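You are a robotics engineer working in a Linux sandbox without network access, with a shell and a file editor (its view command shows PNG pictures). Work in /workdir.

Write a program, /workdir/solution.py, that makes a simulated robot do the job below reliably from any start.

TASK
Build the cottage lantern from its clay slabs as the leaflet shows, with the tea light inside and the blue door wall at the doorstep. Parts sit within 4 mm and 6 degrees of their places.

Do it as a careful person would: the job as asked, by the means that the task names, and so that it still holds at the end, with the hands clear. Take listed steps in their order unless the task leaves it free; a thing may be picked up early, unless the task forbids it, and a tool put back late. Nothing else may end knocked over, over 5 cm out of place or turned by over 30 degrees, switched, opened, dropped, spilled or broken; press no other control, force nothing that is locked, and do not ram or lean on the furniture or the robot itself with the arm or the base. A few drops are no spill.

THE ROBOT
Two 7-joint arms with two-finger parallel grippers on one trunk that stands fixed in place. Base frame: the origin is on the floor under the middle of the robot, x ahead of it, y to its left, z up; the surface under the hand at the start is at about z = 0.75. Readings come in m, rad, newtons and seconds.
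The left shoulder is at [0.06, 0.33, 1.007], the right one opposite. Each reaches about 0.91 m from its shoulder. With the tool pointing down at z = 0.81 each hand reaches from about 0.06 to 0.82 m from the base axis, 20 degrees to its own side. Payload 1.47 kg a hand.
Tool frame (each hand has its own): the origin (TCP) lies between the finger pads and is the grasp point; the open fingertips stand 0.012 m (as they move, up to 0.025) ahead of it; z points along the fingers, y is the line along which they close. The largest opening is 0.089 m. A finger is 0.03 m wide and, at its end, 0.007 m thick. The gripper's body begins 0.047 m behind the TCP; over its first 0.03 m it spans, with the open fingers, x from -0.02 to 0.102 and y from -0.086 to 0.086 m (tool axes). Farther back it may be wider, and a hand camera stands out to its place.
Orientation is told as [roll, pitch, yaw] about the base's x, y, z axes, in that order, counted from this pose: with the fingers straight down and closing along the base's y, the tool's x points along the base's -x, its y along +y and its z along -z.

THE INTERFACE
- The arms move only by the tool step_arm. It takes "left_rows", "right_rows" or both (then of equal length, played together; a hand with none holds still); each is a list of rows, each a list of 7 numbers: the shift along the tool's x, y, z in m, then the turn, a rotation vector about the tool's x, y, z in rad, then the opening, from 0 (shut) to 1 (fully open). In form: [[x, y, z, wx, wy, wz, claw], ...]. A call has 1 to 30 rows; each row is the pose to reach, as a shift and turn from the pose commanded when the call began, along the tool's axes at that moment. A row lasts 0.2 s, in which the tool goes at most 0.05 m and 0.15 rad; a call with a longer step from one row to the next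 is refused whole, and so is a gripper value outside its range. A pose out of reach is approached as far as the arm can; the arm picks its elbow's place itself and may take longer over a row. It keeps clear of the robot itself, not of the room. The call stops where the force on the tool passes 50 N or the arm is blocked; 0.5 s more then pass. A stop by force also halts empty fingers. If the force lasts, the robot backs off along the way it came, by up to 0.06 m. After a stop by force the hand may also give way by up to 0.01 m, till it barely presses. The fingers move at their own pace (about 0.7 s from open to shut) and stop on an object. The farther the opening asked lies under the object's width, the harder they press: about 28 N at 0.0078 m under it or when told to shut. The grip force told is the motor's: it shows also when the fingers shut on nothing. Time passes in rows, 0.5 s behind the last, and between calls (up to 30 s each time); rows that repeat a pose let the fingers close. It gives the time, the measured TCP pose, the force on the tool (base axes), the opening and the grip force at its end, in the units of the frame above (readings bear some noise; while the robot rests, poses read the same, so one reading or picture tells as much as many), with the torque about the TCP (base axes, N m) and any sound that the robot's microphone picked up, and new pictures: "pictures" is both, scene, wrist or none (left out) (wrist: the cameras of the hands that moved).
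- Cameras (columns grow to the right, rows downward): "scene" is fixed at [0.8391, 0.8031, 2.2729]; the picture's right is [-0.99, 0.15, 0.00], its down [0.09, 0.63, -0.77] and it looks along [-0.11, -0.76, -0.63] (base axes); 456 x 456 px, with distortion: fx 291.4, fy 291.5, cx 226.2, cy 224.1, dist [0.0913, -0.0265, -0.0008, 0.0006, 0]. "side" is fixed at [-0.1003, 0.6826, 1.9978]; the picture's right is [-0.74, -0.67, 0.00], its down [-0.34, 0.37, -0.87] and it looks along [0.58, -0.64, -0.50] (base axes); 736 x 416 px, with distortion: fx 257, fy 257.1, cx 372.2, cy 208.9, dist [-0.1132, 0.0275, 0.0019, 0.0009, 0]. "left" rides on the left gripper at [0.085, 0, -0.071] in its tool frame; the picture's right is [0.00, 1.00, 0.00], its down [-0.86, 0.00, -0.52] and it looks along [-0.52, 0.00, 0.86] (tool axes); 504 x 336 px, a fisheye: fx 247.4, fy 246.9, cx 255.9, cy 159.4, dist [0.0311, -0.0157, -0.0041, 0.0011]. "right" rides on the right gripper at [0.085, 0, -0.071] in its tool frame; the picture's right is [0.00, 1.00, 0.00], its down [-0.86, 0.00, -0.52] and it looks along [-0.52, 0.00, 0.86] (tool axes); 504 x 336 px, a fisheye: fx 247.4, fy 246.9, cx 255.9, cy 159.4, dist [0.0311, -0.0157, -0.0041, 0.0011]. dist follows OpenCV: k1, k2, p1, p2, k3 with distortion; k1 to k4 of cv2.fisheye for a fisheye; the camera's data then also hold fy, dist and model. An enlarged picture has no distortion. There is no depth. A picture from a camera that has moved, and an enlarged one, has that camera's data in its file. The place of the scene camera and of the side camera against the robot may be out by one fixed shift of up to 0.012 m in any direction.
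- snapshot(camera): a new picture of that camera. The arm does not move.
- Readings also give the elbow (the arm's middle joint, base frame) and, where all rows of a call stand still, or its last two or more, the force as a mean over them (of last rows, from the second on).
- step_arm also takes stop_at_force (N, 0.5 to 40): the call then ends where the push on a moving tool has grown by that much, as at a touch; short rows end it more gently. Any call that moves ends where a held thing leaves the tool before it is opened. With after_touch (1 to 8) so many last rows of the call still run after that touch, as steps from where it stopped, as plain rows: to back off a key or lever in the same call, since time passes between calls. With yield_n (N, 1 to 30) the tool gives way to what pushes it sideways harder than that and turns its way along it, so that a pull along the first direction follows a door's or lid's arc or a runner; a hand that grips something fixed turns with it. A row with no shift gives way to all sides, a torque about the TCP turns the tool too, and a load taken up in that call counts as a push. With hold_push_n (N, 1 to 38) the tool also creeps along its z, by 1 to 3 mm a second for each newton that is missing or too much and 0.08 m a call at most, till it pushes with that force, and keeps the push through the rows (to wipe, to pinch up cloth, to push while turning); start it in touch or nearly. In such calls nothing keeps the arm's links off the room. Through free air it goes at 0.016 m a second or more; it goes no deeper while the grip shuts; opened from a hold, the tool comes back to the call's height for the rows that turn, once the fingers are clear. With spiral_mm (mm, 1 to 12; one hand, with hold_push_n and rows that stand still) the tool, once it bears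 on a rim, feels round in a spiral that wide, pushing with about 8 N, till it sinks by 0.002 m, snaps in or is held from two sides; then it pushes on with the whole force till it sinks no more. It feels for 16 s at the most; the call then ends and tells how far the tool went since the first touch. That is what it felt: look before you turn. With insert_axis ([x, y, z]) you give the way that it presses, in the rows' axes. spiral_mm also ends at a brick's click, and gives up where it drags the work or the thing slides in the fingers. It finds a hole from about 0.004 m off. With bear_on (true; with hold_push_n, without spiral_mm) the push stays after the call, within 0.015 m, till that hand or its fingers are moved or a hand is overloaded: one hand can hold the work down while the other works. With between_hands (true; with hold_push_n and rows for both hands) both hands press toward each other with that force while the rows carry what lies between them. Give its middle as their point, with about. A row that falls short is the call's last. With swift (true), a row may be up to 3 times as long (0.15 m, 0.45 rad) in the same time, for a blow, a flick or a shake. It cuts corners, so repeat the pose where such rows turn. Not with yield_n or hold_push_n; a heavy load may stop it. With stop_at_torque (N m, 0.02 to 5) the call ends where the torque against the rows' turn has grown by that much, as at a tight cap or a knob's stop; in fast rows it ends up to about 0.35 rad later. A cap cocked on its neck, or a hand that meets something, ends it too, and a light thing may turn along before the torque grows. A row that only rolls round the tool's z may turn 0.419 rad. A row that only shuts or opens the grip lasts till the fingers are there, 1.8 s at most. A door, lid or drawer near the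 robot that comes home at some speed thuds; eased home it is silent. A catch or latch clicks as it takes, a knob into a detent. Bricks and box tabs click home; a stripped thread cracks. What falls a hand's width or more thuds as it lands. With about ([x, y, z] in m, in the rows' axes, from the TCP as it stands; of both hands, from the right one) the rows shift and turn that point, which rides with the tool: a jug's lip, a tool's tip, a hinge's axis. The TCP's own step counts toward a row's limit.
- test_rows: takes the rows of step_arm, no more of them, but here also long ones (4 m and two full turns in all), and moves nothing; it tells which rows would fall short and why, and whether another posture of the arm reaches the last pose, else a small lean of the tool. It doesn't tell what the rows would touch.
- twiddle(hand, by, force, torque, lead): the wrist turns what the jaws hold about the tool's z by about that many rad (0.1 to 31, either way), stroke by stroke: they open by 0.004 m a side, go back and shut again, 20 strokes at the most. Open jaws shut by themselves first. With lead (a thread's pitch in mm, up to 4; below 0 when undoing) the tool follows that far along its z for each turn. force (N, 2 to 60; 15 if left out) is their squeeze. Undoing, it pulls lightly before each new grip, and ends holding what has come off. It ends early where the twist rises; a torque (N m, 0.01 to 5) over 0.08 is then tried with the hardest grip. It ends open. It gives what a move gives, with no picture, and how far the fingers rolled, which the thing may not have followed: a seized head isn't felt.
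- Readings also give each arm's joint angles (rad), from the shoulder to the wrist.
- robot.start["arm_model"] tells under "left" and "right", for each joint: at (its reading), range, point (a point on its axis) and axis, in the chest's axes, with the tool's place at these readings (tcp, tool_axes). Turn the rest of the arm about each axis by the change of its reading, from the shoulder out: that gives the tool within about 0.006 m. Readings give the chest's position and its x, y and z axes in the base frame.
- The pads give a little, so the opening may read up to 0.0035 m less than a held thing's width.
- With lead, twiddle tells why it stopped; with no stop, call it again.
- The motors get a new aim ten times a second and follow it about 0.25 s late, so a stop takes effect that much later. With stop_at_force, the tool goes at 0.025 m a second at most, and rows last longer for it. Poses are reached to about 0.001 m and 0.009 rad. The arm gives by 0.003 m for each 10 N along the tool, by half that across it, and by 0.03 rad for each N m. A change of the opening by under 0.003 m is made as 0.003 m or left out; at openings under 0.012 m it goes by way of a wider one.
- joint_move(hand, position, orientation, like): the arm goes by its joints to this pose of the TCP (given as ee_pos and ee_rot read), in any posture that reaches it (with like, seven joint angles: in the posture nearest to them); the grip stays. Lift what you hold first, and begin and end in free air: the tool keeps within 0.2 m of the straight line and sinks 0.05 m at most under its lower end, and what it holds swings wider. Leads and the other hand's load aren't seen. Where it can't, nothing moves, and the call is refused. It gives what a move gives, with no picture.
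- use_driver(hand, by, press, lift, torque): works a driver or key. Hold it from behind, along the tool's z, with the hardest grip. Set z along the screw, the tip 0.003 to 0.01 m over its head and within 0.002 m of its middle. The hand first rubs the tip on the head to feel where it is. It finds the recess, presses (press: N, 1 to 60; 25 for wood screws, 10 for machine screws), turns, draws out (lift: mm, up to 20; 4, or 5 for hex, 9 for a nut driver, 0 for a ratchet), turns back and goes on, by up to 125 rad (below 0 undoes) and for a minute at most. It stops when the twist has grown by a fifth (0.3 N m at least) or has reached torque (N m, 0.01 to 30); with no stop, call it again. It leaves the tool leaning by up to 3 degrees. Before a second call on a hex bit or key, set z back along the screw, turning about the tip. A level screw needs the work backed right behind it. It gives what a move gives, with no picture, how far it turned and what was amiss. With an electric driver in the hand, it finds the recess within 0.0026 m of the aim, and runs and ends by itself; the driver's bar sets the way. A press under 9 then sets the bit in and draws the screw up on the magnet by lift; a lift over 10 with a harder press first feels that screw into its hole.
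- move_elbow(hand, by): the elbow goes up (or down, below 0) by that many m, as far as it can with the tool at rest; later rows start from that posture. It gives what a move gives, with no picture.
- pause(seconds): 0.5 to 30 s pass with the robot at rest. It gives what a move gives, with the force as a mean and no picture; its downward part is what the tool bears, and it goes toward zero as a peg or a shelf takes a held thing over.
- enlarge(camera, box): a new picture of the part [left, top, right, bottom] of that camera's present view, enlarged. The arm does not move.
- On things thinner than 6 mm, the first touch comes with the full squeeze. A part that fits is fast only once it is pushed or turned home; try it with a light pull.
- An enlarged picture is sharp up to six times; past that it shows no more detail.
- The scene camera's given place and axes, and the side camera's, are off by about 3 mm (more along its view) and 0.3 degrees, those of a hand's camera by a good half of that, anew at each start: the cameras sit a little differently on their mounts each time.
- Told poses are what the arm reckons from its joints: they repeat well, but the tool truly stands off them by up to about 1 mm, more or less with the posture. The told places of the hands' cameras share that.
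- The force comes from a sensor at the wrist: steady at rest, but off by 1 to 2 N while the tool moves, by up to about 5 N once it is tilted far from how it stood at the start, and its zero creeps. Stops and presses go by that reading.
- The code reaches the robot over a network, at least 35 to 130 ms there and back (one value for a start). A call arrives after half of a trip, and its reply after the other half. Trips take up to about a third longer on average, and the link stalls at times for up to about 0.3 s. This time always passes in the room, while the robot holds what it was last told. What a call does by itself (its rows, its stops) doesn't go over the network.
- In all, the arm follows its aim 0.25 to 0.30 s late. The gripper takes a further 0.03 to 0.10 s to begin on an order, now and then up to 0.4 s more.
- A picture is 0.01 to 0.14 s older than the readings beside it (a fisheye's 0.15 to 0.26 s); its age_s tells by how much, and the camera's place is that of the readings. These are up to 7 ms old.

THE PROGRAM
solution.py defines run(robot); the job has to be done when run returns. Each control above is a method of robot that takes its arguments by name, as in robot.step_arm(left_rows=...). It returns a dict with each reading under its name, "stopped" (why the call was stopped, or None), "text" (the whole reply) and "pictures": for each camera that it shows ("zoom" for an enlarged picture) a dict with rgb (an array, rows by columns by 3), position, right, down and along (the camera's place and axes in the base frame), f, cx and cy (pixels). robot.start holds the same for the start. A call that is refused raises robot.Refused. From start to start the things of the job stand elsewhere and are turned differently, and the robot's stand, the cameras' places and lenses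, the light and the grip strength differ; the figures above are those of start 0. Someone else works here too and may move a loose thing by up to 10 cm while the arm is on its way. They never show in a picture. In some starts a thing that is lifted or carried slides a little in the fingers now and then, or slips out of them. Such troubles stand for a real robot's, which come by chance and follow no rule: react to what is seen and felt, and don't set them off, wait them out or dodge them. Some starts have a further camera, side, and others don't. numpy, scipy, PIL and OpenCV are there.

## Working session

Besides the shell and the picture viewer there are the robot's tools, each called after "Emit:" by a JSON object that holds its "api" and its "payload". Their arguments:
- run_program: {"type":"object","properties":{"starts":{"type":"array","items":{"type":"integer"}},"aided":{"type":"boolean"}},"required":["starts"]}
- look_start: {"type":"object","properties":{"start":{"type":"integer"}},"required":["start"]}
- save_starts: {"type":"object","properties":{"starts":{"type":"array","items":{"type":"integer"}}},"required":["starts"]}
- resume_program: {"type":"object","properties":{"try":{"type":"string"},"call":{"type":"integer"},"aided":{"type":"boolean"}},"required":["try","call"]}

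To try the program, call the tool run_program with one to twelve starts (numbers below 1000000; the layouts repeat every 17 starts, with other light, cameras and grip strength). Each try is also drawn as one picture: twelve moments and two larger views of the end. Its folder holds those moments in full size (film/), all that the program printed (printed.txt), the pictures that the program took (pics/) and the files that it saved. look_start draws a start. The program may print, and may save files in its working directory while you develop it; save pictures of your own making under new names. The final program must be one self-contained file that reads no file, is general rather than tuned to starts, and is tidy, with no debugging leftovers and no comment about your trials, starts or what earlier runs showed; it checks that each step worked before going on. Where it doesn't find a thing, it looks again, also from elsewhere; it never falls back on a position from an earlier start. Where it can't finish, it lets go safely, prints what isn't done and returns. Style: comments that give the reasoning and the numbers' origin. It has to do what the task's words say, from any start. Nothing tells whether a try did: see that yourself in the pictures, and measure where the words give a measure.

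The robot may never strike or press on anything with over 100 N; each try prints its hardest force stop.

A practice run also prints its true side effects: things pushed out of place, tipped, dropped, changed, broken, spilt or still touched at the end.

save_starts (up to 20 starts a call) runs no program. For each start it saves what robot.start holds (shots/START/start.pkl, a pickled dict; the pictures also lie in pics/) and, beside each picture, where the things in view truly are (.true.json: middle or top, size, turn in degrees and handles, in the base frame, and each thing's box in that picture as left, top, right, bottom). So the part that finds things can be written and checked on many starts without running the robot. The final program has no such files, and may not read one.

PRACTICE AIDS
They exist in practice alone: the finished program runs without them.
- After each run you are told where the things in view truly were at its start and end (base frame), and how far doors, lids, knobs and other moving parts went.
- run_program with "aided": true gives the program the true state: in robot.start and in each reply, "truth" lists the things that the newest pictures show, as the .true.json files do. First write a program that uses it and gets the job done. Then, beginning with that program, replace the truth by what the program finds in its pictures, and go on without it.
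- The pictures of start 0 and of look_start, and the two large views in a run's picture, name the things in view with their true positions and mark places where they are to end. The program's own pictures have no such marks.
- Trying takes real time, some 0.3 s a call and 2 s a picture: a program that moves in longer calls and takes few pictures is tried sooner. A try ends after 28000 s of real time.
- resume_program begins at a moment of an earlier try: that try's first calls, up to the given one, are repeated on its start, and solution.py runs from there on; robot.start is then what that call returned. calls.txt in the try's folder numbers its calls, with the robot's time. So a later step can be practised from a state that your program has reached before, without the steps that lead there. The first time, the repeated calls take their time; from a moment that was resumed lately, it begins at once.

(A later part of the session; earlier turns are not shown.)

```bash
cd /workdir && ls && wc -l src/*.py && cat build.sh && cat src/00* src/10_geometry.py src/20_shapes.py
```

```text
__pycache__
build.sh
cal0.pkl
col.npy
col.py
col2.py
col3.py
dev.py
dev_sol.py
faces.py
lantern.py
lib.py
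meas.py
mont.py
pics
runs
shots
solution.py
src
start0
sub.py
survey_sol.py
t1.py
t10.py
t11.py
t12.py
t13.py
t14.py
t15.py
t16.py
t17.py
t18.py
t19.py
t2.py
t3.py
t4.py
t5.py
t6.py
t7.py
t8.py
t9.py
v
wrap.py
   66 src/10_geometry.py
  216 src/20_shapes.py
   41 src/30_views.py
  179 src/40_fit.py
  106 src/45_view.py
  119 src/50_search.py
  272 src/55_scene.py
  226 src/60_arm.py
  125 src/65_room.py
  221 src/70_plan.py
  326 src/80_job.py
 1897 total
cd /workdir; cat src/*.py > lantern.py
import copy
import itertools
from collections import namedtuple
from functools import cached_property, lru_cache, reduce

import cv2
import numpy as np
from scipy.spatial import ConvexHull
from scipy.spatial.transform import Rotation

MM = 0.001
DEG = np.pi / 180
X, Y, Z = np.eye(3)


# ------------------------------------------------------------------ poses (4 x 4, metres)

def pose(axes=np.eye(3), place=(0, 0, 0)):
    T = np.eye(4)
    T[:3, :3], T[:3, 3] = axes, place
    return T


def shift(vector):
    return pose(place=vector)


def turn(vector):
    return pose(cv2.Rodrigues(np.asarray(vector, float))[0])


def inverse(T):
    return pose(T[:3, :3].T, -T[:3, :3].T @ T[:3, 3])


def apply(T, points):
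    return points @ T[:3, :3].T + T[:3, 3]


def rotvec(T):
    return Rotation.from_matrix(T[:3, :3]).as_rotvec()


def norm(v):
    return np.linalg.norm(v, axis=-1)


def unit(v):
    return v / np.maximum(norm(v), 1e-12)[..., None]


def offset(a, b):
    """How far two poses are apart (m) and turned against each other (rad)."""
    change = inverse(a) @ b
    return norm(change[:3, 3]), norm(rotvec(change))


def level(angle):
    return np.array([np.cos(angle), np.sin(angle), 0.0])


def frame(z, x, place=(0, 0, 0)):
    """The pose with this z axis whose x axis is as near to x as it can be."""
    z = unit(z)
    x = unit(x - z * (x @ z))
    return pose(np.column_stack([x, np.cross(z, x), z]), place)


# ------------------------------------------------------------------ shapes

COLOURS = BOARD, TABLE, DARK, GREEN, BROWN, RED, YELLOW, BLUE, CREAM, GREY = range(10)


class Shape:
    """A union of convex pieces, each given as (corners in mm, colour, edge radius in mm);
    a radius of -1 marks a piece that hides and obstructs, but is not looked for.

    It keeps the pieces' planes (to tell what hides what), samples of the surface (for colour
    and clearance) and samples of the edges (to fit pictures). rims are the round holes' edges,
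    as (radius, height, facing up or down), which convex pieces cannot give.
    """

    def __init__(self, pieces, rims=(), spacing=2.0):
        hulls = [ConvexHull(np.array(corners, float) * MM) for corners, _, _ in pieces]
        planes = [np.unique(hull.equations.round(6) + 0.0, axis=0) for hull in hulls]
        self.planes = np.vstack(planes)
        self.first_plane = np.cumsum([0] + [len(p) for p in planes[:-1]])
        self.pieces = [hull.points[hull.vertices] for hull in hulls]
        self.corners = np.vstack(self.pieces)
        self.hull = self.corners[ConvexHull(self.corners).vertices]
        self.middle = (self.corners.min(0) + self.corners.max(0)) / 2
        self.radius = norm(self.corners - self.middle).max()
        self.bounds = np.transpose([self.corners.min(0), self.corners.max(0)])
        self.colour = pieces[0][1]
        self._sample_edges(hulls, pieces, rims, 0.75 * spacing * MM)
        self._sample_faces(hulls, pieces, spacing * MM)

    def contains(self, points):
        outside = points @ self.planes[:, :3].T + self.planes[:, 3]
        return (np.maximum.reduceat(outside, self.first_plane, axis=1) < 1e-6).any(1)

    def hides(self, points, eye):
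        """Which points have a piece between them and the eye (all in the shape's axes)."""
        at_point = points @ self.planes[:, :3].T + self.planes[:, 3]
        at_eye = self.planes[:, :3] @ eye + self.planes[:, 3]
        crossing = at_point / (at_point - at_eye + 1e-12)
        enter = np.maximum.reduceat(np.where(at_point > 0, np.where(at_eye > 0, 2, crossing), 0),
                                    self.first_plane, axis=1)
        leave = np.minimum.reduceat(np.where(at_eye > 0, crossing, 1), self.first_plane, axis=1)
        eye_outside = np.maximum.reduceat(at_eye, self.first_plane) > 0
        return ((enter < leave) & eye_outside).any(1)

    def _sample_faces(self, hulls, pieces, spacing):
        """Points from a low-discrepancy sequence: the first so many are evenly spread, too."""
        triangles = np.vstack([hull.points[hull.simplices] for hull in hulls])
        normals = np.vstack([hull.equations[:, :3] for hull in hulls])
        colours, radii = np.repeat([piece[1:] for piece in pieces], [len(h.simplices) for h in hulls], axis=0).T
        a, b, c = triangles.transpose(1, 0, 2)
        areas = norm(np.cross(b - a, c - a)) / 2
        count = np.arange(1, areas.sum() / spacing ** 2)
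        along, across = np.outer([0.7548776662, 0.5698402910], count) % 1
        owner = np.searchsorted(np.cumsum(areas), along * areas.sum())
        out = np.sqrt((np.cumsum(areas)[owner] - along * areas.sum()) / areas[owner])
        points = a[owner] + out[:, None] * ((b - a)[owner] + across[:, None] * (c - b)[owner])
        keep = ~self.contains(points + 0.1 * MM * normals[owner])
        self.cloud = np.vstack([self.corners, points[keep][:keep.sum() // 4], self.edges[::3]])
        keep &= radii[owner] >= 0
        self.points, self.normals = points[keep], normals[owner[keep]]
        self.colours = colours[owner[keep]].astype(int)

    def _sample_edges(self, hulls, pieces, rims, spacing):
        rows = []
        for hull, (_, colour, radius) in zip(hulls, pieces):
            for face, neighbours in enumerate(hull.neighbors):
                for opposite, other in enumerate(neighbours):
                    n1, n2 = hull.equations[face, :3], hull.equations[other, :3]
                    if other < face or n1 @ n2 > 0.9999:
                        continue
                    a, b = hull.points[np.delete(hull.simplices[face], opposite)]
                    count = max(1, round(norm(b - a) / spacing))
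                    rows += [[*(a + (b - a) * (k + 0.5) / count), *n1, *n2, radius * MM, colour]
                             for k in range(count)]
        rows = np.array(rows)
        at, n1, n2 = rows[:, :3], rows[:, 3:6], rows[:, 6:9]
        # Where a neighbouring piece carries a face on, the seam is no edge.
        for way in (n1 + n2, n1 - n2, n2 - n1):
            rows[self.contains(at + 0.2 * MM * unit(way) + 0.02 * MM * np.cross(n1, n2)), 9] = -1
        rows = rows[rows[:, 9] >= 0]
        solid = len(rows)
        for radius, height, facing in rims:
            for angle in np.arange(0, 2 * np.pi, spacing / (radius * MM)):
                point = (radius * level(angle) + height * Z) * MM
                rows = np.vstack([rows, [*point, *(facing * Z), *-level(angle), 0, self.colour]])
        order = np.random.default_rng(0).permutation(len(rows))
        rows, self.is_rim = rows[order], order >= solid
        self.edges, self.left, self.right = rows[:, :3], rows[:, 3:6], rows[:, 6:9]
        self.rounding, self.edge_colours, self.edge_spacing = rows[:, 9], rows[:, 10].astype(int), spacing


def box(x, y, z):
    """Corners of a box; a single number is a half width about zero."""
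    return list(itertools.product(*[(-s, s) if np.isscalar(s) else s for s in (x, y, z)]))


def lathe(profile, sides=24):
    return [radius * level(2 * np.pi * k / sides) + height * Z
            for radius, height in profile for k in range(sides)]


def along_x(outline, half):
    return [(x, y, z) for y, z in outline for x in (-half, half)]


def along_y(outline, half):
    return [(x, y, z) for x, z in outline for y in (-half, half)]


def mirrored(corners, axis):
    return np.array(corners, float) * (1 - 2 * axis)


def slab_shape():
    """Origin in the middle of the top face; x along the long side; the doorstep at -y."""
    (x0, x1), (y0, y1) = [(s - 12.3, s + 12.3) for s in SOCKET]
    blocks = [box(92, 73.8, (-22, -16)), box(92, y0, (-16, 0))]
    for side in (box(92, (y1, 73.8), (-16, 0)), box(x0, (y0, y1), (-16, 0)),
                 box((x1, 92), (y0, y1), (-16, 0)), box((-92, -x1), (y0, y1), (-16, 0))):
        blocks += [side, mirrored(side, Y)]
    step = (box(20, (-71.1, -50.2), (0, 4)), CREAM, 1)
    return Shape([(b, GREEN, 0.3) for b in blocks] + [step], [(19.9, 0, 1)], spacing=3.5)


def bevelled(x, y, z, whole):
    """The corners of a block that is cut from a part (whole: its ranges) with bevelled ends."""
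    (x0, x1), (y0, y1), (z0, z1) = np.array(whole) + [BEVEL, -BEVEL]
    return box(x, y, np.clip(z, z0, z1)) + box(np.clip(x, x0, x1), np.clip(y, y0, y1), z)


def post_shape():
    """Origin in the middle; the grooves are in the faces at -x and -y."""
    whole = [(-12, 12), (-12, 12), (-46, 46)]
    strips = [((-7.5, 12), (-7.5, 12)), ((-12, -7.5), (4.6, 12)), ((4.6, 12), (-12, -7.5)),
              ((-12, -4.6), (-12, -7.5)), ((-12, -7.5), (-7.5, -4.6))]
    return Shape([(bevelled(x, y, whole[2], whole), BROWN, 0.5) for x, y in strips])


def wall_shape(half, colour, openings=(), sill=0, lintel=0, top=38, crown=()):
    """Origin in the middle of the foot; x along the wall. openings are ranges of x."""
    whole = [(-half, half), (-4, 4), (0, 100 if crown else top)]
    ends = [-half, *itertools.chain(*openings), half] if openings else []
    blocks = [(whole[0], (lintel, top))] + [(whole[0], (0, sill))] * (sill > 0)
    blocks += [(pier, (sill, lintel)) for pier in zip(ends[::2], ends[1::2])]
    blocks = [bevelled(x, whole[1], z, whole) for x, z in blocks] + list(crown)
    return Shape([(b, colour, 0.3) for b in blocks])


def gable_shape():
    horn = along_y([(7.5, 58), (24.2, 58), (7.5, 71)], 4)
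    shoulders = along_y([(-34, 50.4), (34, 50.4), (24.2, 58), (-24.2, 58)], 4)
    return wall_shape(34, CREAM, [(-9, 9)], 9.5, 27.5, 50.4, [shoulders, horn, mirrored(horn, X)])


def beam_shape():
    """Origin in the middle of the keel's underside; x along the beam; a finial on each end."""
    body = along_x([(-7, 5.6), (7, 5.6), (7, 18.4), (0, 22.9), (-7, 18.4)], 91)
    keel = box(57.5, 6, (3, 5.6)) + box(55, 4, (0, 1))
    finial = box((83.3, 90.7), 6.6, (18.4, 30)) + box((86.3, 90.7), 3.8, (35, 35.7))
    return Shape([(b, BROWN, 0.5) for b in (body, keel, finial, mirrored(finial, X))])


def roof_shape(handle):
    """Origin between the eaves' undersides; x along the ridge."""
    slope = along_x([(0, 44.5), (64.2, 0), (67.8, 5.6), (0, 52.6)], 26.8)
    return Shape([(slope, RED, 0.3), (mirrored(slope, Y), RED, 0.3)] + handle, spacing=2.5)


def leaflet_shape():
    """Origin in the middle of its lower edge; it leans 30 degrees back, toward +x, on a foot."""
    sheet = along_y([(0, 0), (0, 3), (152, 267), (154, 265)], 210)
    return Shape([(sheet, CREAM, 0), (box((3, 170), 210, (0, 3)), CREAM, -1)], spacing=6)


def finger_shape():
    """Origin in the middle of the pad's tip; y leads away from the other finger."""
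    def plate(half, y, z):
        arc = [(half - 5 + 5 * np.cos(a), 5 * np.sin(a) - 5) for a in np.linspace(0, np.pi / 2, 4)]
        return [(side * x, at, height) for x, drop in arc for side in (1, -1) for at in y
                for height in (z[0], z[1] + drop)]
    links = [box(8.5, (7, 12), (-41, -10)), box(15, (2, 18), (-52, -41)), box(15, (0, 30), (-70, -52))]
    return Shape([(plate(15.4, (0, 1.8), (-39, -0.7)), DARK, 0.5), (plate(16, (1.8, 7), (-41, 0)), DARK, 0.3),
                  *[(link, DARK, -1) for link in links]], spacing=1.5)


def tip(width):
    """How far the pads' tips stand ahead of the TCP: they swing on links 55 mm long."""
    return (25.2 - 55 + np.sqrt(55 ** 2 - (width / MM / 2 - 9) ** 2)) * MM


BEVEL = 1.5         # mm taken off the edges round the ends of posts and walls
SOCKET = (62, 42)   # mm from the slab's middle to a socket's, along and across
FINGER = finger_shape()
RACK = Shape([(box(28.5, y, (0, 6)), BOARD, 0) for y in ((-10.5, -4.5), (4.5, 10.5))])
PALM = Shape([(box((-25, 35), 53, (-85, -46)), CREAM, 0)], spacing=20)
SHAPES = {
    "board": Shape([(box(160, 400, (0, 10)), BOARD, 0.5)], spacing=8),
    "leaflet": leaflet_shape(),
    "floor slab": slab_shape(),
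    "tea light": Shape([(lathe([(19, 0), (19, 17)], 32), CREAM, 0.7),
                        (lathe([(3, 17), (4.5, 24), (3.6, 29), (0.9, 36)], 12), YELLOW, 0)], spacing=1.5),
    "corner post": post_shape(),
    "door wall": wall_shape(54, BLUE, [(-12, 12)], 0, 27),
    "long grey wall": wall_shape(54, GREY),
    "short grey wall": wall_shape(34, GREY),
    "window wall": wall_shape(54, CREAM, [(-35, -17), (17, 35)], 9.5, 27.5),
    "gable wall": gable_shape(),
    "ridge beam": beam_shape(),
    "crested roof": roof_shape([(box(18.4, 5, (48, 70.4)), RED, 2)]),
    "chimney roof": roof_shape([(box(11, 11, (44, 70.5)), GREY, 0.7),
                                (lathe([(5, 70.5), (5, 79.5), (1.5, 82.5)], 16), GREY, 0)]),
    "chimney pot": Shape([(lathe([(9.8, 0), (10.5, 1.0), (9.5, 24)]), YELLOW, 0)],
                         [(5.5, 24, 1), (5.5, 0, -1)], spacing=1.0),
}cat: 'src/00*': No such file or directory
```

```bash
cd /workdir && cat src/30_views.py src/40_fit.py
```

```text
# ------------------------------------------------------------------ pictures and colours

FAINT = 0.05   # a step in tone (log brightness over two pixels) that is only just an edge

# Each material's tone in light and in shade, less the wooden board's. Taking the board as
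# the zero removes a camera's colour cast. A tone is (log red/green, log green/blue, log brightness).
# The last number widens the spread for colours that have no near neighbour.
TONES = [
    (BOARD, (.00, .00, .15), (.02, .04, -.70), 1.2), (BOARD, (0, 0, 0), (-.05, -.09, .15), 1),
    (TABLE, (-.29, -.39, .10), (-.30, -.38, -.80), 1), (DARK, (-.20, -.30, -1.1), (-.20, -.30, -2.5), 2),
    (GREEN, (-.35, .00, .20), (-.28, .17, -1.1), 2.5), (BLUE, (-.64, -.50, .10), (-.59, -.43, -1.0), 3),
    (BROWN, (.05, -.15, -.10), (.13, -.07, -1.3), 1.6), (RED, (.25, -.08, .00), (.40, -.03, -1.0), 2),
    (YELLOW, (-.18, .14, .25), (.18, .80, -1.3), 3),
    (CREAM, (-.21, -.34, .45), (-.12, -.20, .10), 1.2), (CREAM, (-.13, -.22, .10), (-.06, -.13, -.45), 1.2),
    (GREY, (-.24, -.39, .25), (-.22, -.37, -.25), 1), (GREY, (-.21, -.34, -.10), (-.15, -.28, -.60), 1.2),
]
TONE_SPREAD = np.float32([0.02, 0.035, 0.15])


def tones(rgb):
    logs = np.log(rgb + np.float32(8))   # the 8 keeps the grain of black parts from counting
    return logs @ np.float32([[1, 0, 1 / 3], [-1, 1, 1 / 3], [0, -1, 1 / 3]])


def wood_tone(views):
    """The board's tone in one camera: the commonest among the warm, middling bright pixels."""
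    found = np.vstack([tones(view.smooth[::4, ::4]).reshape(-1, 3) for view in views])
    middle = np.array([0.23, 0.36, 5.13])
    for spread in (6, 3, 2):
        near = (np.abs(found - middle) < spread * TONE_SPREAD).all(1)
        if near.any():
            middle = np.median(found[near], axis=0)
    return np.float32(middle)


def sample(image, pixels):
    """The image's values at these (column, row) places, given as a 2-d array of places."""
    return cv2.remap(image, pixels.astype(np.float32), None, cv2.INTER_LINEAR,
                     borderMode=cv2.BORDER_REPLICATE)


# ------------------------------------------------------------------ fitting shapes to edges

class Link:
    """One pose in a chain of poses. slack is how far a fit may move it, as standard
    deviations along (mm) and about (degrees) its own x, y and z; without it, it stays."""

    def __init__(self, T, slack=None):
        self.reset(T, slack)

    def reset(self, T, slack=None):
        self.T, self.first = T.copy(), T.copy()
        self.slack = None if slack is None else np.array(slack) * np.repeat([MM, DEG], 3)

    def moved(self):
        change = inverse(self.first) @ self.T
        return np.r_[change[:3, 3], rotvec(change)]


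class Chained:
    """Something whose pose is the product of a chain of links."""

    def __init__(self, chain):
        self.chain = [link if isinstance(link, Link) else Link(link) for link in chain]

    @property
    def T(self):
        return reduce(np.matmul, [link.T for link in self.chain])


class Body(Chained):
    def __init__(self, shape, *chain):
        super().__init__(chain)
        self.shape = shape
        self.support = 0.0   # after a fit: the share of its edges that the pictures bear out
        self.seen = 0.0      # after a fit: the length of its edges that were in view


def hidden(points, eye, bodies):
    """Which points one of the bodies hides from the eye."""
    result = np.zeros(len(points), bool)
    ways, ranges = unit(points - eye), norm(points - eye)
    for body in bodies:
        T, shape = body.T, body.shape
        middle = apply(T, shape.middle) - eye
        near = (~result & (norm(np.cross(ways, middle)) < shape.radius)
                & (ranges > norm(middle) - shape.radius))
        if near.any():
            back = inverse(T)
            result[near] = shape.hides(apply(back, points[near]), apply(back, eye))
    return result


class Trace:
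    """A body's visible edges in one view, with the picture's nearest edges across each."""

    MOST = 260   # samples: more would only repeat one another

    def __init__(self, body, view, bodies, reach):
        self.body, self.view = body, view
        shape, T, eye = body.shape, body.T, view.T[:3, 3]
        to_eye = unit(apply(inverse(T), eye) - shape.edges)
        facing = np.array([(shape.left * to_eye).sum(1), (shape.right * to_eye).sum(1)])
        outline = facing[0] * facing[1] < 0
        bend = (shape.left * shape.right).sum(1)
        crease = (facing.min(0) > 0.05) & (bend < 0.6)
        wanted = np.where(shape.is_rim, facing[0] > 0.1, outline | crease)
        index = np.flatnonzero(wanted & view.shows(apply(T, shape.edges), 4))
        in_view, index = len(index), index[:2 * self.MOST]
        tangent = unit(np.cross(shape.left[index], shape.right[index]))
        bisector = unit(shape.left[index] + shape.right[index])
        outward = unit(np.cross(tangent, to_eye[index]))
        outward *= np.sign((outward * bisector).sum(1) + 1e-9)[:, None]
        # A rounded edge shows inside the sharp corner: go to its arc's middle, then outward.
        radius, outline = shape.rounding[index, None], outline[index]
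        points = (shape.edges[index] - radius * bisector / np.sqrt((1 + bend[index, None]) / 2)
                  + radius * np.where(outline[:, None], outward, bisector))
        lifted = shape.edges[index] + 0.15 * MM * (bisector + to_eye[index])
        keep = ~hidden(apply(T, lifted), eye, bodies) & (np.abs((tangent * to_eye[index]).sum(1)) < 0.97)
        self.length = keep.sum() * shape.edge_spacing * in_view / max(len(index), 1)
        keep = np.flatnonzero(keep)[:self.MOST]
        self.index, self.points, self.outline = index[keep], points[keep], outline[keep]
        if len(keep):
            self._search(tangent[keep], outward[keep], reach)

    def _search(self, tangent, outward, reach):
        view, T = self.view, self.body.T
        self.pixels, depth = view.project(apply(T, self.points))
        along = unit(view.project(apply(T, self.points + MM * tangent))[0] - self.pixels)
        self.across = along[:, ::-1] * [1, -1]
        out = view.project(apply(T, self.points + MM * outward))[0] - self.pixels
        self.across *= np.sign((self.across * out).sum(1) + 1e-9)[:, None]
        self.scale = depth / view.f   # metres a pixel
        span = int(np.clip(2.5 * reach / np.median(self.scale), 5, 60))
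        steps = np.arange(-span - 2, span + 3)
        grid = self.pixels[:, None] + steps[None, :, None] * self.across[:, None]
        profile = sum(sample(view.smooth, grid + k * along[:, None]) for k in (-2, 0, 2)) / 3
        slope = norm(profile[:, 2:] - profile[:, :-2])
        before, here, after = slope[:, :-2], slope[:, 1:-1], slope[:, 2:]
        # Ratios make an edge as strong in shade as in light. Hue counts double, since shadows
        # draw edges in brightness alone.
        ratio = np.log((profile[:, 3:-1] + 30) / (profile[:, 1:-3] + 30))
        step = ((2 * ratio - ratio.mean(2, keepdims=True)) ** 2).mean(2)
        strength = np.where((here > before) & (here >= after), step / (step + FAINT ** 2), 0)
        spot = steps[2:-2] + (before - after) / (2 * (before - 2 * here + after) - 1e-9)
        # Of several edges, prefer one with the body's colour inside and, at its outline, not outside.
        if view.evidence is not None:
            own = view.evidence_at(grid, self.body.shape.edge_colours[self.index, None])
            fitting = (1.5 + own[:, :-4]) * (2.5 - own[:, 4:] * self.outline[:, None]) * (strength > 0.3)
            strength *= np.where(fitting > 0, fitting / (fitting.max(1, keepdims=True) + 1e-9), 0.5)
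        best = np.argsort(-strength * np.exp(-(steps[2:-2] / span) ** 2), axis=1)[:, :5]
        self.strength = np.take_along_axis(strength, best, 1)
        self.spots = np.take_along_axis(spot, best, 1)

    def match(self, width):
        """Each sample's way to its likeliest edge (m), and how sure that edge is."""
        points = apply(self.body.T, self.points)
        offset = ((self.view.project(points)[0] - self.pixels) * self.across).sum(1)
        gaps = (self.spots - offset[:, None]) * self.scale[:, None]
        spread = np.hypot(width, 0.6 * self.scale)[:, None]
        likely = self.strength * np.exp(-0.5 * (gaps / spread) ** 2)
        best = likely.argmax(1)[:, None]
        return points, np.take_along_axis(gaps, best, 1)[:, 0], np.take_along_axis(likely, best, 1)[:, 0]

    def equations(self, width, columns):
        """Weighted rows of the linearised fit: how each free link moves each sample."""
        points, gaps, likely = self.match(width)
        camera = self.view.T
        local = apply(inverse(camera), points)
        pull = np.c_[self.across, -(self.across * local[:, :2]).sum(1) / local[:, 2]] @ camera[:3, :3].T
        rows = np.zeros((len(points), 6 * len(columns)))
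        for sign, chain in ((1, self.body.chain), (-1, self.view.chain)):
            T = np.eye(4)
            for link in chain:
                T = T @ link.T
                if link in columns:
                    twist = np.cross(points - T[:3, 3], pull)
                    rows[:, columns[link]] += sign * np.c_[pull @ T[:3, :3], twist @ T[:3, :3]]
        # Errors are alike along about 15 mm of an edge, so samples nearer than that share a vote.
        votes = min(1.0, self.length / (15 * MM) / len(points))
        error = np.hypot(np.hypot(0.1 * MM, 0.3 * self.scale), 0.3 * width)
        weight = np.sqrt(votes * np.where(self.outline, 1, 0.5) * likely / (likely + 0.15)) / error
        # Blur and glare swell or shrink a whole outline by up to 0.2 mm, which must not pass for
        # a change of distance: take out the share of the equations that such a swelling explains.
        system, swelling = np.c_[rows, gaps] * weight[:, None], weight * self.outline * 0.2 * MM
        size = swelling @ swelling + 1e-12
        system -= np.outer(swelling, swelling @ system) * (1 - (1 + size) ** -0.5) / size
        return system[:, :-1], system[:, -1]


def fit(bodies, views, others=(), reach=1.5 * MM, cameras=False):
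    """Move the bodies' free links, and with cameras the views', till the edges agree.

    The others only hide. reach is about how far off the bodies may be at first; the search
    narrows from there.
    """
    items = [*bodies, *views] if cameras else bodies
    links = list(dict.fromkeys(link for item in items for link in item.chain if link.slack is not None))
    columns = {link: slice(6 * k, 6 * k + 6) for k, link in enumerate(links)}
    prior = np.concatenate([link.slack for link in links]) ** -2.0
    for width in np.geomspace(reach, 0.35 * MM, 2 + int(reach > MM) + int(reach > 2.5 * MM)):
        traces = [Trace(body, view, [*bodies, *others, *view.hiders], width)
                  for body in bodies for view in views]
        traces = [trace for trace in traces if len(trace.points)]
        for narrowing in (1, 0.8, 0.6, 0.5):
            normal = np.diag(prior)
            right = -prior * np.concatenate([link.moved() for link in links])
            for trace in traces:
                rows, gaps = trace.equations(width * narrowing, columns)
                normal, right = normal + rows.T @ rows, right + rows.T @ gaps
            step = np.linalg.solve(normal, right)
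            for link, column in columns.items():
                link.T = link.T @ shift(step[column][:3]) @ turn(step[column][3:])
    for body in bodies:
        own = [trace for trace in traces if trace.body is body]
        body.seen = sum(trace.length for trace in own)
        body.support = sum(trace.length * trace.match(0.3 * MM)[2].mean() for trace in own) / (body.seen + 1e-9)
    return traces
```

```bash
cd /workdir && cat src/45_view.py src/50_search.py
```

```text
class View(Chained):
    """An enlarged (hence undistorted) picture and the chain of poses that leads to its camera."""

    def __init__(self, picture, chain, hiders=(), wood=None):
        super().__init__(chain)
        self.hiders, self.wood = list(hiders), wood
        self.f, self.centre = picture["f"], np.array([picture["cx"], picture["cy"]])
        self.size = np.array(picture["rgb"].shape[1::-1])
        self.smooth = cv2.GaussianBlur(picture["rgb"].astype(np.float32), (0, 0), 0.8)
        self.evidence = None

    def project(self, points):
        local = apply(inverse(self.T), points)
        depth = np.maximum(local[..., 2], 1e-3)
        return self.centre + self.f * local[..., :2] / depth[..., None], depth

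    def shows(self, points, margin=0):
        pixels, depth = self.project(points)
        return ((pixels > margin) & (pixels < self.size - 1 - margin)).all(-1) & (depth > 0.02)

    def evidence_at(self, pixels, colours):
        pixels = np.clip(pixels.round(), 0, self.size - 1).astype(int)
        return self.evidence[colours, pixels[..., 1], pixels[..., 0]]

    def at_height(self, pixels, height):
        """Where the pixels' rays reach this height."""
        T = self.T
        rays = np.c_[(pixels - self.centre) / self.f, np.ones(len(pixels))] @ T[:3, :3].T
        return T[:3, 3] + rays * ((height - T[2, 3]) / np.minimum(rays[:, 2], -0.05))[:, None]

    def covered(self, body, grow=0):
        """The pixels that the body covers, grown by so many."""
        mask = np.zeros(self.size[::-1], np.uint8)
        for corners in body.shape.pieces:
            pixels, depth = self.project(apply(body.T, corners))
            if (depth > 0.01).sum() > 2:
                cv2.fillConvexPoly(mask, cv2.convexHull(pixels[depth > 0.01].round().astype(np.int32)), 1)
        return cv2.dilate(mask, np.ones((2 * grow + 1,) * 2, np.uint8)) > 0

    def classify(self, board):
        """Set evidence[colour]: +1 where a pixel has that colour, -1 where it shows the ground,
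        and a little under 0 where it shows another part, which might stand in front."""
        tone = (tones(self.smooth) - self.wood) / TONE_SPREAD
        chance = np.zeros((len(COLOURS), *tone.shape[:2]), np.float32)
        for colour, *ends, wide in TONES:
            lit, shaded = np.float32(ends) / TONE_SPREAD
            way = shaded - lit
            off = tone - lit - np.clip((tone - lit) @ way / (way @ way), 0, 1)[..., None] * way
            near = (1 + np.einsum("ijk,ijk->ij", off, off) / (8 * wide ** 2)) ** -5 / wide
            chance[colour] = np.maximum(chance[colour], near)
        chance[BOARD] *= 3
        chance[TABLE] *= 3 if board is None else np.where(self.covered(board), 0, 3)
        chance /= chance.sum(0) + 0.002
        parts = chance[GREEN:].sum(0)
        self.evidence = 1.3 * chance - 0.3 - 0.7 * (1 - parts)
        self.evidence[BOARD] = 2 * chance[BOARD] - 1 + parts - chance[GREY]
        self.evidence[GREY] += 0.9 * chance[TABLE]   # grey clay may pass for the table
        for hider in self.hiders:
            self.evidence[:, self.covered(hider, 3)] = 0

    def drop_background(self, height):
        """Patches of over 250 cm^2 at this height are the room's walls and furniture."""
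        for evidence in self.evidence[BLUE:]:
            _, labels, stats, middles = cv2.connectedComponentsWithStats(np.uint8(evidence > 0.05))
            ranges = self.project(self.at_height(middles, height))[1]
            large = stats[:, cv2.CC_STAT_AREA] * (ranges / self.f) ** 2 > 0.025
            evidence[large[labels] & (evidence > 0)] = -0.3

    def claim(self, body, colours=COLOURS):
        """The body accounts for these colours where it is seen: they speak for nothing else."""
        mask = self.covered(body, 2)
        for colour in colours:
            self.evidence[colour][mask] = np.minimum(self.evidence[colour][mask], 0)

    def without(self, bodies, colour):
        """A copy in which the bodies have claimed their share of this colour, or of its like."""
        view = copy.copy(self)
        view.evidence = self.evidence.copy()
        alike = next(({*pair} for pair in ((CREAM, GREY), (RED, BROWN)) if colour in pair), {colour})
        for body in bodies:
            if alike & set(body.shape.colours):
                view.claim(body, [colour])
        return view


def hand_bodies(tool, width):
    """The fingers and the palm, as they hide things from the hand's camera."""
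    pad = shift([0, width / 2, tip(width)])
    return [Body(FINGER, tool, pad), Body(FINGER, tool, turn(np.pi * Z) @ pad), Body(PALM, tool)]


def agreement(body, views, others):
    """How well the colours bear the body out (-1 to 1), and how many views' worth of it is seen."""
    shape, T = body.shape, body.T
    points, normals = apply(T, shape.points[:400]), shape.normals[:400] @ T[:3, :3].T
    score = seen = 0
    for view in views:
        eye = view.T[:3, 3]
        facing = (normals * unit(eye - points)).sum(1)
        k = np.flatnonzero((facing > 0.1) & view.shows(points, 2))
        k = k[~hidden(points[k] + 0.3 * MM * normals[k], eye, [body, *others, *view.hiders])]
        score += view.evidence_at(view.project(points[k])[0], shape.colours[k]) @ facing[k]
        seen += facing[k].sum()
    return score / (seen + 1e-9), seen / (len(points) / 4)   # a view shows a quarter of the surface


# ------------------------------------------------------------------ finding things by colour

BENCH = np.array([[0.2, -0.65], [0.92, 0.55]])   # nothing outside this is within the hands' reach
TABLE_HEIGHT = 0.75
FOUND = 0.2   # the least merit of a true find
CHANCE = np.random.default_rng(0)

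# The directions, in a part's own axes, that may point down when it rests.
RESTS = {"tea light": [-Z, X, [0.75, 0, 0.66]], "corner post": [-Z, X], "ridge beam": [-Z, Y, Z],
         "crested roof": [-Z, X, [0, 0.72, 0.69]], "chimney roof": [-Z, X, [0, 0.72, 0.69]],
         "chimney pot": [-Z, X], **{kind: [-Z, Y] for kind in SHAPES if "wall" in kind}}


def about_middle(shape, spin):
    return shift(shape.middle) @ turn(spin) @ shift(-shape.middle)


def turns(spins):
    T = np.tile(np.eye(4), (len(spins), 1, 1))
    T[:, :3, :3] = Rotation.from_rotvec(spins).as_matrix()
    return T


def colour_score(shape, poses, views, count):
    """For each pose, the evidence summed over the pixels that the shape would cover.
    count samples stand for its whole surface."""
    points, normals = np.float32(shape.points[:count]), np.float32(shape.normals[:count])
    score = np.zeros(len(poses))
    middles = poses[:, :3, :3] @ shape.middle + poses[:, :3, 3]
    for view in views:
        near = np.flatnonzero(view.shows(middles, -2.5 * shape.radius * view.f))
        local = np.float32(inverse(view.T) @ poses[near])
        x, y, z = (local[:, :3, :3] @ points.T + local[:, :3, 3:]).transpose(1, 0, 2)
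        eyes = -np.einsum("nji,nj->ni", local[:, :3, :3], local[:, :3, 3])
        z = np.maximum(z, 0.03)
        area = np.maximum(eyes @ normals.T - (points * normals).sum(1), 0) / (z * z * z)
        column, row = [(a / z * view.f + np.float32(c + 0.5)).astype(np.int32) for a, c in zip((x, y), view.centre)]
        area *= (column > 0) & (column < view.size[0]) & (row > 0) & (row < view.size[1])
        index = (shape.colours[:count] * view.size[1] + row) * view.size[0] + column
        score[near] += (view.evidence.take(index, mode="clip") * area).sum(1)
    return score


def distinct(shape, poses, scores, count):
    """The best poses, leaving out those that lie nearly on a better one."""
    order = np.argsort(-scores)[:600]
    middles = poses[order, :3, :3] @ shape.middle + poses[order, :3, 3]
    heights, chosen, left = poses[order, 2, :3], [], np.ones(len(order), bool)
    while left.any() and len(chosen) < count:
        k = left.argmax()
        chosen.append(order[k])
        left &= (norm(middles - middles[k]) > 0.6 * shape.radius) | (heights @ heights[k] < 0.8)
    return poses[chosen]


def search(kind, views, ground, area=BENCH):
    """A few poses in the area at which a thing of this kind, at rest, fits the colours best."""
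    shape = SHAPES[kind]
    centred = shift(-shape.middle)

    def rested(axes, middles):
        poses = axes @ centred
        poses[:, :3, 3] += middles
        corners = shape.hull @ poses[:, :3, :3].transpose(0, 2, 1) + poses[:, None, :3, 3]
        poses[:, 2, 3] += (ground(corners) - corners[..., 2]).max(1)
        return poses

    # Seeds: each rest pose, turned at random, on the rays of pixels that have the colour.
    seeds = []
    for down, view in itertools.product(RESTS.get(kind, [-Z]), views):
        pixels = np.argwhere(view.evidence[shape.colour] > 0.3)[:, ::-1]
        rest = inverse(frame(-np.array(down, float), Y + 0.01 * X))
        height = ground(np.zeros(3)) + 5 * MM - apply(rest @ centred, shape.hull)[:, 2].min()
        middles = view.at_height(pixels, height)
        middles = middles[((middles[:, :2] > area[0]) & (middles[:, :2] < area[1])).all(1)]
        if len(middles) > 10:
            middles = CHANCE.choice(middles, min(900, 3 * len(middles)))
            seeds.append(rested(turns(np.outer(CHANCE.uniform(-np.pi, np.pi, len(middles)), Z)) @ rest, middles))
    if not seeds:
        return []
    poses = np.vstack(seeds)
    poses = distinct(shape, poses, colour_score(shape, poses, views, 80), 16)
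    # Each seed climbs by ever smaller random steps. A third of the steps tilt it as well, as
    # parts may lie across an edge; some turn it half round, which an outline barely shows.
    for stage, size in enumerate(np.exp(np.arange(np.log(0.3 * shape.radius), np.log(0.6 * MM), -0.22))):
        parents = np.repeat(poses, 40, axis=0)
        step = size * CHANCE.normal(size=(len(parents), 6)) * (CHANCE.random((len(parents), 6)) < 0.6)
        step[::40] = 0
        spins = step[:, 3:] * Z / shape.radius
        if kind in RESTS:
            spins[1::3, :2] = step[1::3, 3:5] / shape.radius
        spins[2::8, 2] += np.pi
        middles = parents[:, :3, :3] @ shape.middle + parents[:, :3, 3] + step[:, :3]
        parents[:, :3, 3] = 0
        children = rested(turns(spins) @ parents, middles)
        scores = colour_score(shape, children, views, 150 + 30 * stage).reshape(len(poses), -1)
        best = scores.argmax(1) + 40 * np.arange(len(poses))
        poses = distinct(shape, children[best], scores.max(1), max(6, 16 - 2 * stage))
    return poses


def leaflet_pose(views, board):
    """The pose behind the board at which the leaflet's rim has paper inside and none outside."""
    up = unit(np.array([152.0, 0, 267]))
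    rim = [(y * Y, -up) for y in np.linspace(-0.2, 0.2, 20)]
    rim += [(side * 0.21 * Y + high * up, side * Y) for side in (-1, 1) for high in np.linspace(0.01, 0.12, 8)]
    points, outward = np.transpose(rim, (1, 0, 2))
    grid = np.array(list(itertools.product(np.arange(0.16, 0.26, 0.005), np.arange(-0.12, 0.12, 0.006),
                                           np.arange(-12, 12, 1.2) * DEG)))
    poses = turns(grid[:, 2:] * Z)
    poses[:, :2, 3] = grid[:, :2]
    poses, score = board.T @ poses, 0
    for view, side in itertools.product(views, (-1, 1)):
        probes = (points + side * 5 * MM * outward) @ poses[:, :3, :3].transpose(0, 2, 1) + poses[:, None, :3, 3]
        paper = view.evidence_at(view.project(probes)[0], CREAM) > 0
        score -= side * (paper * view.shows(probes)).sum(1)
    return poses[np.argmax(score)]
```

```bash
cd /workdir && cat src/55_scene.py
```

```text
# ------------------------------------------------------------------ the leaflet's steps

class Place:
    """Where one part belongs: mm from the middle of the slab's top, and quarter turns.

    entry is how far above its seat the part first comes between its neighbours. rests_on is
    the kind of part that it must line up with, and span the distance of those two spots from
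    its middle; without them it lines up with the slab.
    """

    def __init__(self, kind, at, quarters, entry, rests_on=None, span=0):
        self.kind, self.T = kind, shift(np.array(at) * MM) @ turn(quarters * np.pi / 2 * Z)
        self.entry, self.rests_on, self.span = entry * MM, rests_on, span * MM
        self.part = None


def leaflet_steps():
    """Heights add up from the parts' sizes: sockets 16 deep, posts 92, walls 38, notch 58."""
    x, y = SOCKET
    post = "corner post"
    return [
        [Place("tea light", (0, 0, -3), 0, 3)],
        [Place(post, (a * x, b * y, 30), k, 16) for k, (a, b) in enumerate([(1, 1), (-1, 1), (-1, -1), (1, -1)])],
        [Place("door wall", (0, -y, 0), 0, 76, post, x), Place("long grey wall", (0, y, 0), 0, 76, post, x),
         *[Place("short grey wall", (a * x, 0, 0), 1, 76, post, y) for a in (1, -1)]],
        [Place("window wall", (0, b * y, 38), 0, 38, post, x) for b in (1, -1)],
        [Place("gable wall", (a * x, 0, 38), 1, 38, post, y) for a in (1, -1)],
        [Place("ridge beam", (0, 0, 90.4), 0, 13, "gable wall", x)],
        [Place("crested roof", (a * 55.3, 0, 68.8), 0, 18, "ridge beam", 25) for a in (1, -1)],
        [Place("chimney roof", (0, 0, 68.8), 0, 12, "ridge beam", 25)],
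        [Place("chimney pot", (0, 0, 139.3), 0, 12, "chimney roof", 5)],
    ]


ROUND = ("tea light", "chimney pot")


def symmetries(kind):
    """The turns that leave a part looking the same."""
    if kind in ROUND:
        return turns(np.outer(np.arange(12) * np.pi / 6, Z))
    return turns([0 * Z, np.pi * (unit(X + Y) if kind == "corner post" else Z)])


def lookalikes(kind):
    """The turns that only change details: a post's grooves, the pot's taper, a wall's top."""
    spins = {"corner post": np.outer([1, 2, 3], np.pi / 2 * Z), "floor slab": [np.pi * Z],
             "chimney pot": [np.pi * X], "window wall": [np.pi * X], "door wall": [np.pi * X]}
    return [about_middle(SHAPES[kind], spin) for spin in spins.get(kind, [])]


def difference(kind, a, b):
    """How far apart two poses of a part are: its middle (m), and the least turn (rad)."""
    change = inverse(a) @ b
    if kind in ROUND:
        angle = np.arccos(np.clip(change[2, 2], -1, 1))
    else:
        angle = min(norm(rotvec(change @ same)) for same in symmetries(kind))
    middle = SHAPES[kind].middle
    return norm(apply(change, middle) - middle), angle


# ------------------------------------------------------------------ what lies where

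LOST, LOOSE, HELD, PLACED = "lost", "loose", "held", "placed"


class Thing(Body):
    def __init__(self, kind):
        super().__init__(SHAPES[kind], np.eye(4))
        self.kind, self.state, self.place, self.seat, self.lay = kind, LOST, None, None, None

    def set(self, state, *chain, place=None):
        """A placed part's chain is the site and its seat; a held one's the hand, a slide and the grip."""
        if self.place:
            self.place.part = None
        self.state, self.place = state, place
        if chain:
            self.chain = Chained(chain).chain
        if place:
            place.part, self.seat = self, self.chain[1].T


class Scene:
    def __init__(self):
        self.steps = leaflet_steps()
        self.board = self.leaflet = None
        self.slab, self.site = Thing("floor slab"), Link(np.eye(4))   # placed parts move with the site
        self.racks = []
        # Larger things are sought first, as a small shape would fit into a large one's colour.
        self.parts = sorted((Thing(place.kind) for step in self.steps for place in step),
                            key=lambda part: -part.shape.radius)

    def bodies(self, *but):
        things = [thing for thing in (self.slab, *self.parts) if thing.state != LOST]
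        return [body for body in (*things, *self.racks, self.leaflet) if body and body not in but]

    def ground(self, points):
        """The height of the table, the board or the slab under each point."""
        if self.board is None:
            return np.full(points.shape[:-1], TABLE_HEIGHT)
        height = np.full(points.shape[:-1], self.board.T[2, 3])
        tops = [(self.board.T @ shift(10 * MM * Z), (160, 400))] + [(self.site.T, (92, 74))] * (self.slab.state != LOST)
        for T, half in tops:
            over = (np.abs(apply(inverse(T), points)[..., :2]) < np.array(half) * MM).all(-1)
            height = np.where(over, T[2, 3], height)
        return height

    def placed(self):
        return [part for part in self.parts if part.state == PLACED]

    def settled(self, shape, T):
        """The pose lowered onto the ground, and set square if it lies nearly flat on even ground."""
        up = T[2, :3]
        square = np.round(up)
        if square @ up > np.cos(6 * DEG) and norm(square) == 1:
            flat = T @ about_middle(shape, np.cross(square, up))
            corners = apply(flat, shape.hull)
            if np.ptp(self.ground(corners[corners[:, 2] < corners[:, 2].min() + 2 * MM])) == 0:
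                T = flat
        corners = apply(T, shape.hull)
        drop = (corners[:, 2] - self.ground(corners)).min()
        return shift(-drop * Z) @ T if abs(drop) < 4 * MM else T   # else it lies on something

    def lay(self, thing, T):
        if thing is self.slab:
            self.site.reset(frame(Z, T[:3, 0], [*T[:2, 3], self.board.T[2, 3] + 32 * MM]))
            thing.set(LOOSE, self.site)
        else:
            thing.set(LOOSE, T)

    def read(self, view):
        view.classify(self.board)
        if self.leaflet:
            view.claim(self.leaflet)
            view.drop_background(TABLE_HEIGHT)
        return view

    def find_furniture(self, views):
        """The board, then the leaflet behind it, whose drawings must not be taken for parts."""
        for T in search("board", views, self.ground)[:1]:
            board = Body(SHAPES["board"], Link(frame(Z, T[:3, 0] * np.sign(T[0, 0]), T[:3, 3]), [20, 20, 1, .1, .1, 3]))
            fit([board], views, reach=20 * MM)
            if board.support > 0.3:
                self.board = board
                leaflet = Body(SHAPES["leaflet"], Link(leaflet_pose(views, board), [5, 5, 1, .1, .1, 2]))
                fit([leaflet], views, reach=5 * MM)
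                self.leaflet = Body(leaflet.shape, leaflet.T)
                for view in views:
                    self.read(view)

    def fitted(self, thing, T, views, reach):
        """A copy of the thing, fitted from this pose, with its colour score and its merit."""
        riders = self.placed() if thing is self.slab else []
        others, middle = self.bodies(thing, *riders), shift(apply(T, thing.shape.middle))
        link = Link(middle, [5, 5, 1, .2, .2, 3] if thing is self.slab else [5, 5, 1.5, 3, 3, 5])
        body = Body(thing.shape, link, inverse(middle) @ T)
        load = [Body(part.shape, *body.chain, part.chain[1].T) for part in riders]
        fit([body, *load], views, others, reach)
        body.colour, body.views = agreement(body, views, [*others, *load])
        # A glimpse proves little, and parts seldom come to rest upside down.
        body.weight = body.views / (body.views + 0.1 * len(views))
        body.weight *= 0.8 if body.T[2, 2] < -0.3 and thing.kind != "corner post" else 1
        body.merit = np.sqrt(max(body.colour, 0)) * body.support * body.weight
        return body

    def refit(self, thing, T, views, reach=3 * MM):
        """Fit the thing near this pose, then see which way round it is: the way that accounts
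        for the most edges, if it beats the present one by 8 mm of them."""
        body = self.fitted(thing, T, views, reach)
        ways = [body, *[self.fitted(thing, body.T @ same, views, MM) for same in lookalikes(thing.kind)]]
        return max(ways, key=lambda way: way.seen * (way.support - 0.5 * body.support) * way.weight + 8 * MM * (way is body))

    def find(self, thing, views, area=BENCH):
        """Seek the thing among the colours that nothing else accounts for."""
        views = [view.without(self.bodies(thing), thing.shape.colour) for view in views]
        finds = [self.fitted(thing, T, views, 3 * MM) for T in search(thing.kind, views, self.ground, area)]
        best = max(finds, key=lambda body: body.merit, default=None)
        if best and best.merit > FOUND:
            self.lay(thing, self.settled(thing.shape, self.refit(thing, best.T, views, MM).T))

    def adjust(self, views):
        """Fit the survey's cameras to the things found, and these to the cameras."""
        things = [thing for thing in (self.slab, *self.parts) if thing.state == LOOSE]
        bodies = [Body(body.shape, Link(pose(place=body.T[:3, 3]), [3, 3, .5, .3, .3, 2]), pose(body.T[:3, :3]))
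                  for body in things]
        self.board.chain[0].reset(frame(Z, self.board.T[:3, 0], self.board.T[:3, 3]), [3, 3, .3, .02, .02, 1])
        fit([self.board, *bodies], views, self.bodies(*things), 3 * MM, cameras=True)
        for thing, body in zip(things, bodies):
            self.lay(thing, self.settled(thing.shape, body.T))

    def line_up(self, view, held=None, slack=(.8, .2, .6, .3, .6, .3)):
        """Fit the slab, what stands on it and the part in the hand to one picture. What the
        camera and the joints are out by then shifts them all alike, and drops out.

        Placed parts have up to 0.6 mm of play. The pads fix a held part but for a slide
        between them: along the tool's x and z, and a turn about its y.
        """
        bodies = [self.slab, *self.placed()]
        self.lay(self.slab, self.site.T)
        self.site.reset(self.site.T, [3, 3, .7, .1, .1, 1])
        for part in bodies[1:]:
            part.chain[1].reset(part.seat, [.6, .6, .4, .7, .7, 1])
        if held:
            held.chain[1].reset(np.eye(4), slack)
            bodies.append(held)
        fit(bodies, [view], self.bodies(*bodies), 2 * MM, cameras=True)

    def follow_slide(self, part, view):
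        """Find the held part anew if it has slid in the fingers. Returns whether it is seen."""
        hand, _, grip = part.chain
        others = self.bodies(part)

        def fitted(slide, reach):
            body = Body(part.shape, hand.T, Link(slide, [3, .2, 3, .3, 4, .3]), grip.T)
            fit([body], [view], others, reach)
            body.merit = body.support * np.sqrt(max(agreement(body, [view], others)[0] + 0.4, 0) / 1.4)
            return body

        best = fitted(np.eye(4), 2 * MM)
        if best.merit < 0.55:
            slides = np.array([shift([x * MM, 0, z * MM]) @ turn(angle * DEG * Y) for x, z, angle in
                               itertools.product(range(-15, 16, 3), range(-9, 22, 3), range(-60, 61, 4))])
            poses = hand.T @ slides @ grip.T
            scores = colour_score(part.shape, poses, [view.without(others, part.shape.colour)], 300)
            finds = [fitted(slides[k], 3 * MM) for k in np.argsort(-scores)[:48:4]]
            best = max([best, *finds], key=lambda body: body.merit + 0.05 * (body is best))
        if norm(apply(best.T, part.shape.hull) - apply(hand.T @ grip.T, part.shape.hull)).max() > 4 * MM:
            part.set(HELD, hand, np.eye(4), inverse(hand.T) @ best.T)
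        return best.merit > FOUND

    def take_stock(self, views):
        """Check each loose thing against a survey's views, then seek those that are lost."""
        if self.board is None:
            self.find_furniture(views)
        if self.board is None:
            raise Trouble("the board isn't found")
        for thing in (self.slab, *self.parts):
            if thing.state == LOOSE:
                body = self.refit(thing, thing.T, views)
                self.lay(thing, self.settled(thing.shape, body.T)) if body.merit > FOUND else thing.set(LOST)
        if self.slab.state == LOST:
            self.find(self.slab, views)
        if self.slab.state == LOST:
            raise Trouble("the floor slab isn't found")
        self.adjust(views)
        for part in self.parts:
            if part.state == LOST:
                self.find(part, views)
        self.adjust(views)
        if not self.racks:
            self.add_racks()

    def add_racks(self):
        """Each wall that stands on the board at first is held by two low strips."""
        for part in self.parts:
            if "wall" in part.kind and part.state == LOOSE and part.T[2, 2] > 0.95:
                self.racks.append(Body(RACK, frame(Z, part.T[:3, 0], part.T[:3, 3])))

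    def goal(self, place):
        """The place's pose, moved along with the parts that it rests on or slides between."""
        T = place.T
        supports = [part for part in self.placed() if part.kind == place.rests_on]
        if supports:
            spots, moves = apply(T, np.outer([-1, 1], place.span * X) + place.entry * Z), []
            for spot in spots:
                part = min(supports, key=lambda part: norm(part.place.T[:2, 3] - spot[:2]))
                moves.append(apply(part.chain[1].T @ inverse(part.seat), spot) - spot)
            T = shift(np.mean(moves, 0) * [1, 1, 0]) @ T @ turn(Z * ((moves[1] - moves[0]) @ T[:3, 1]) / (2 * place.span))
        return self.site.T @ T
```

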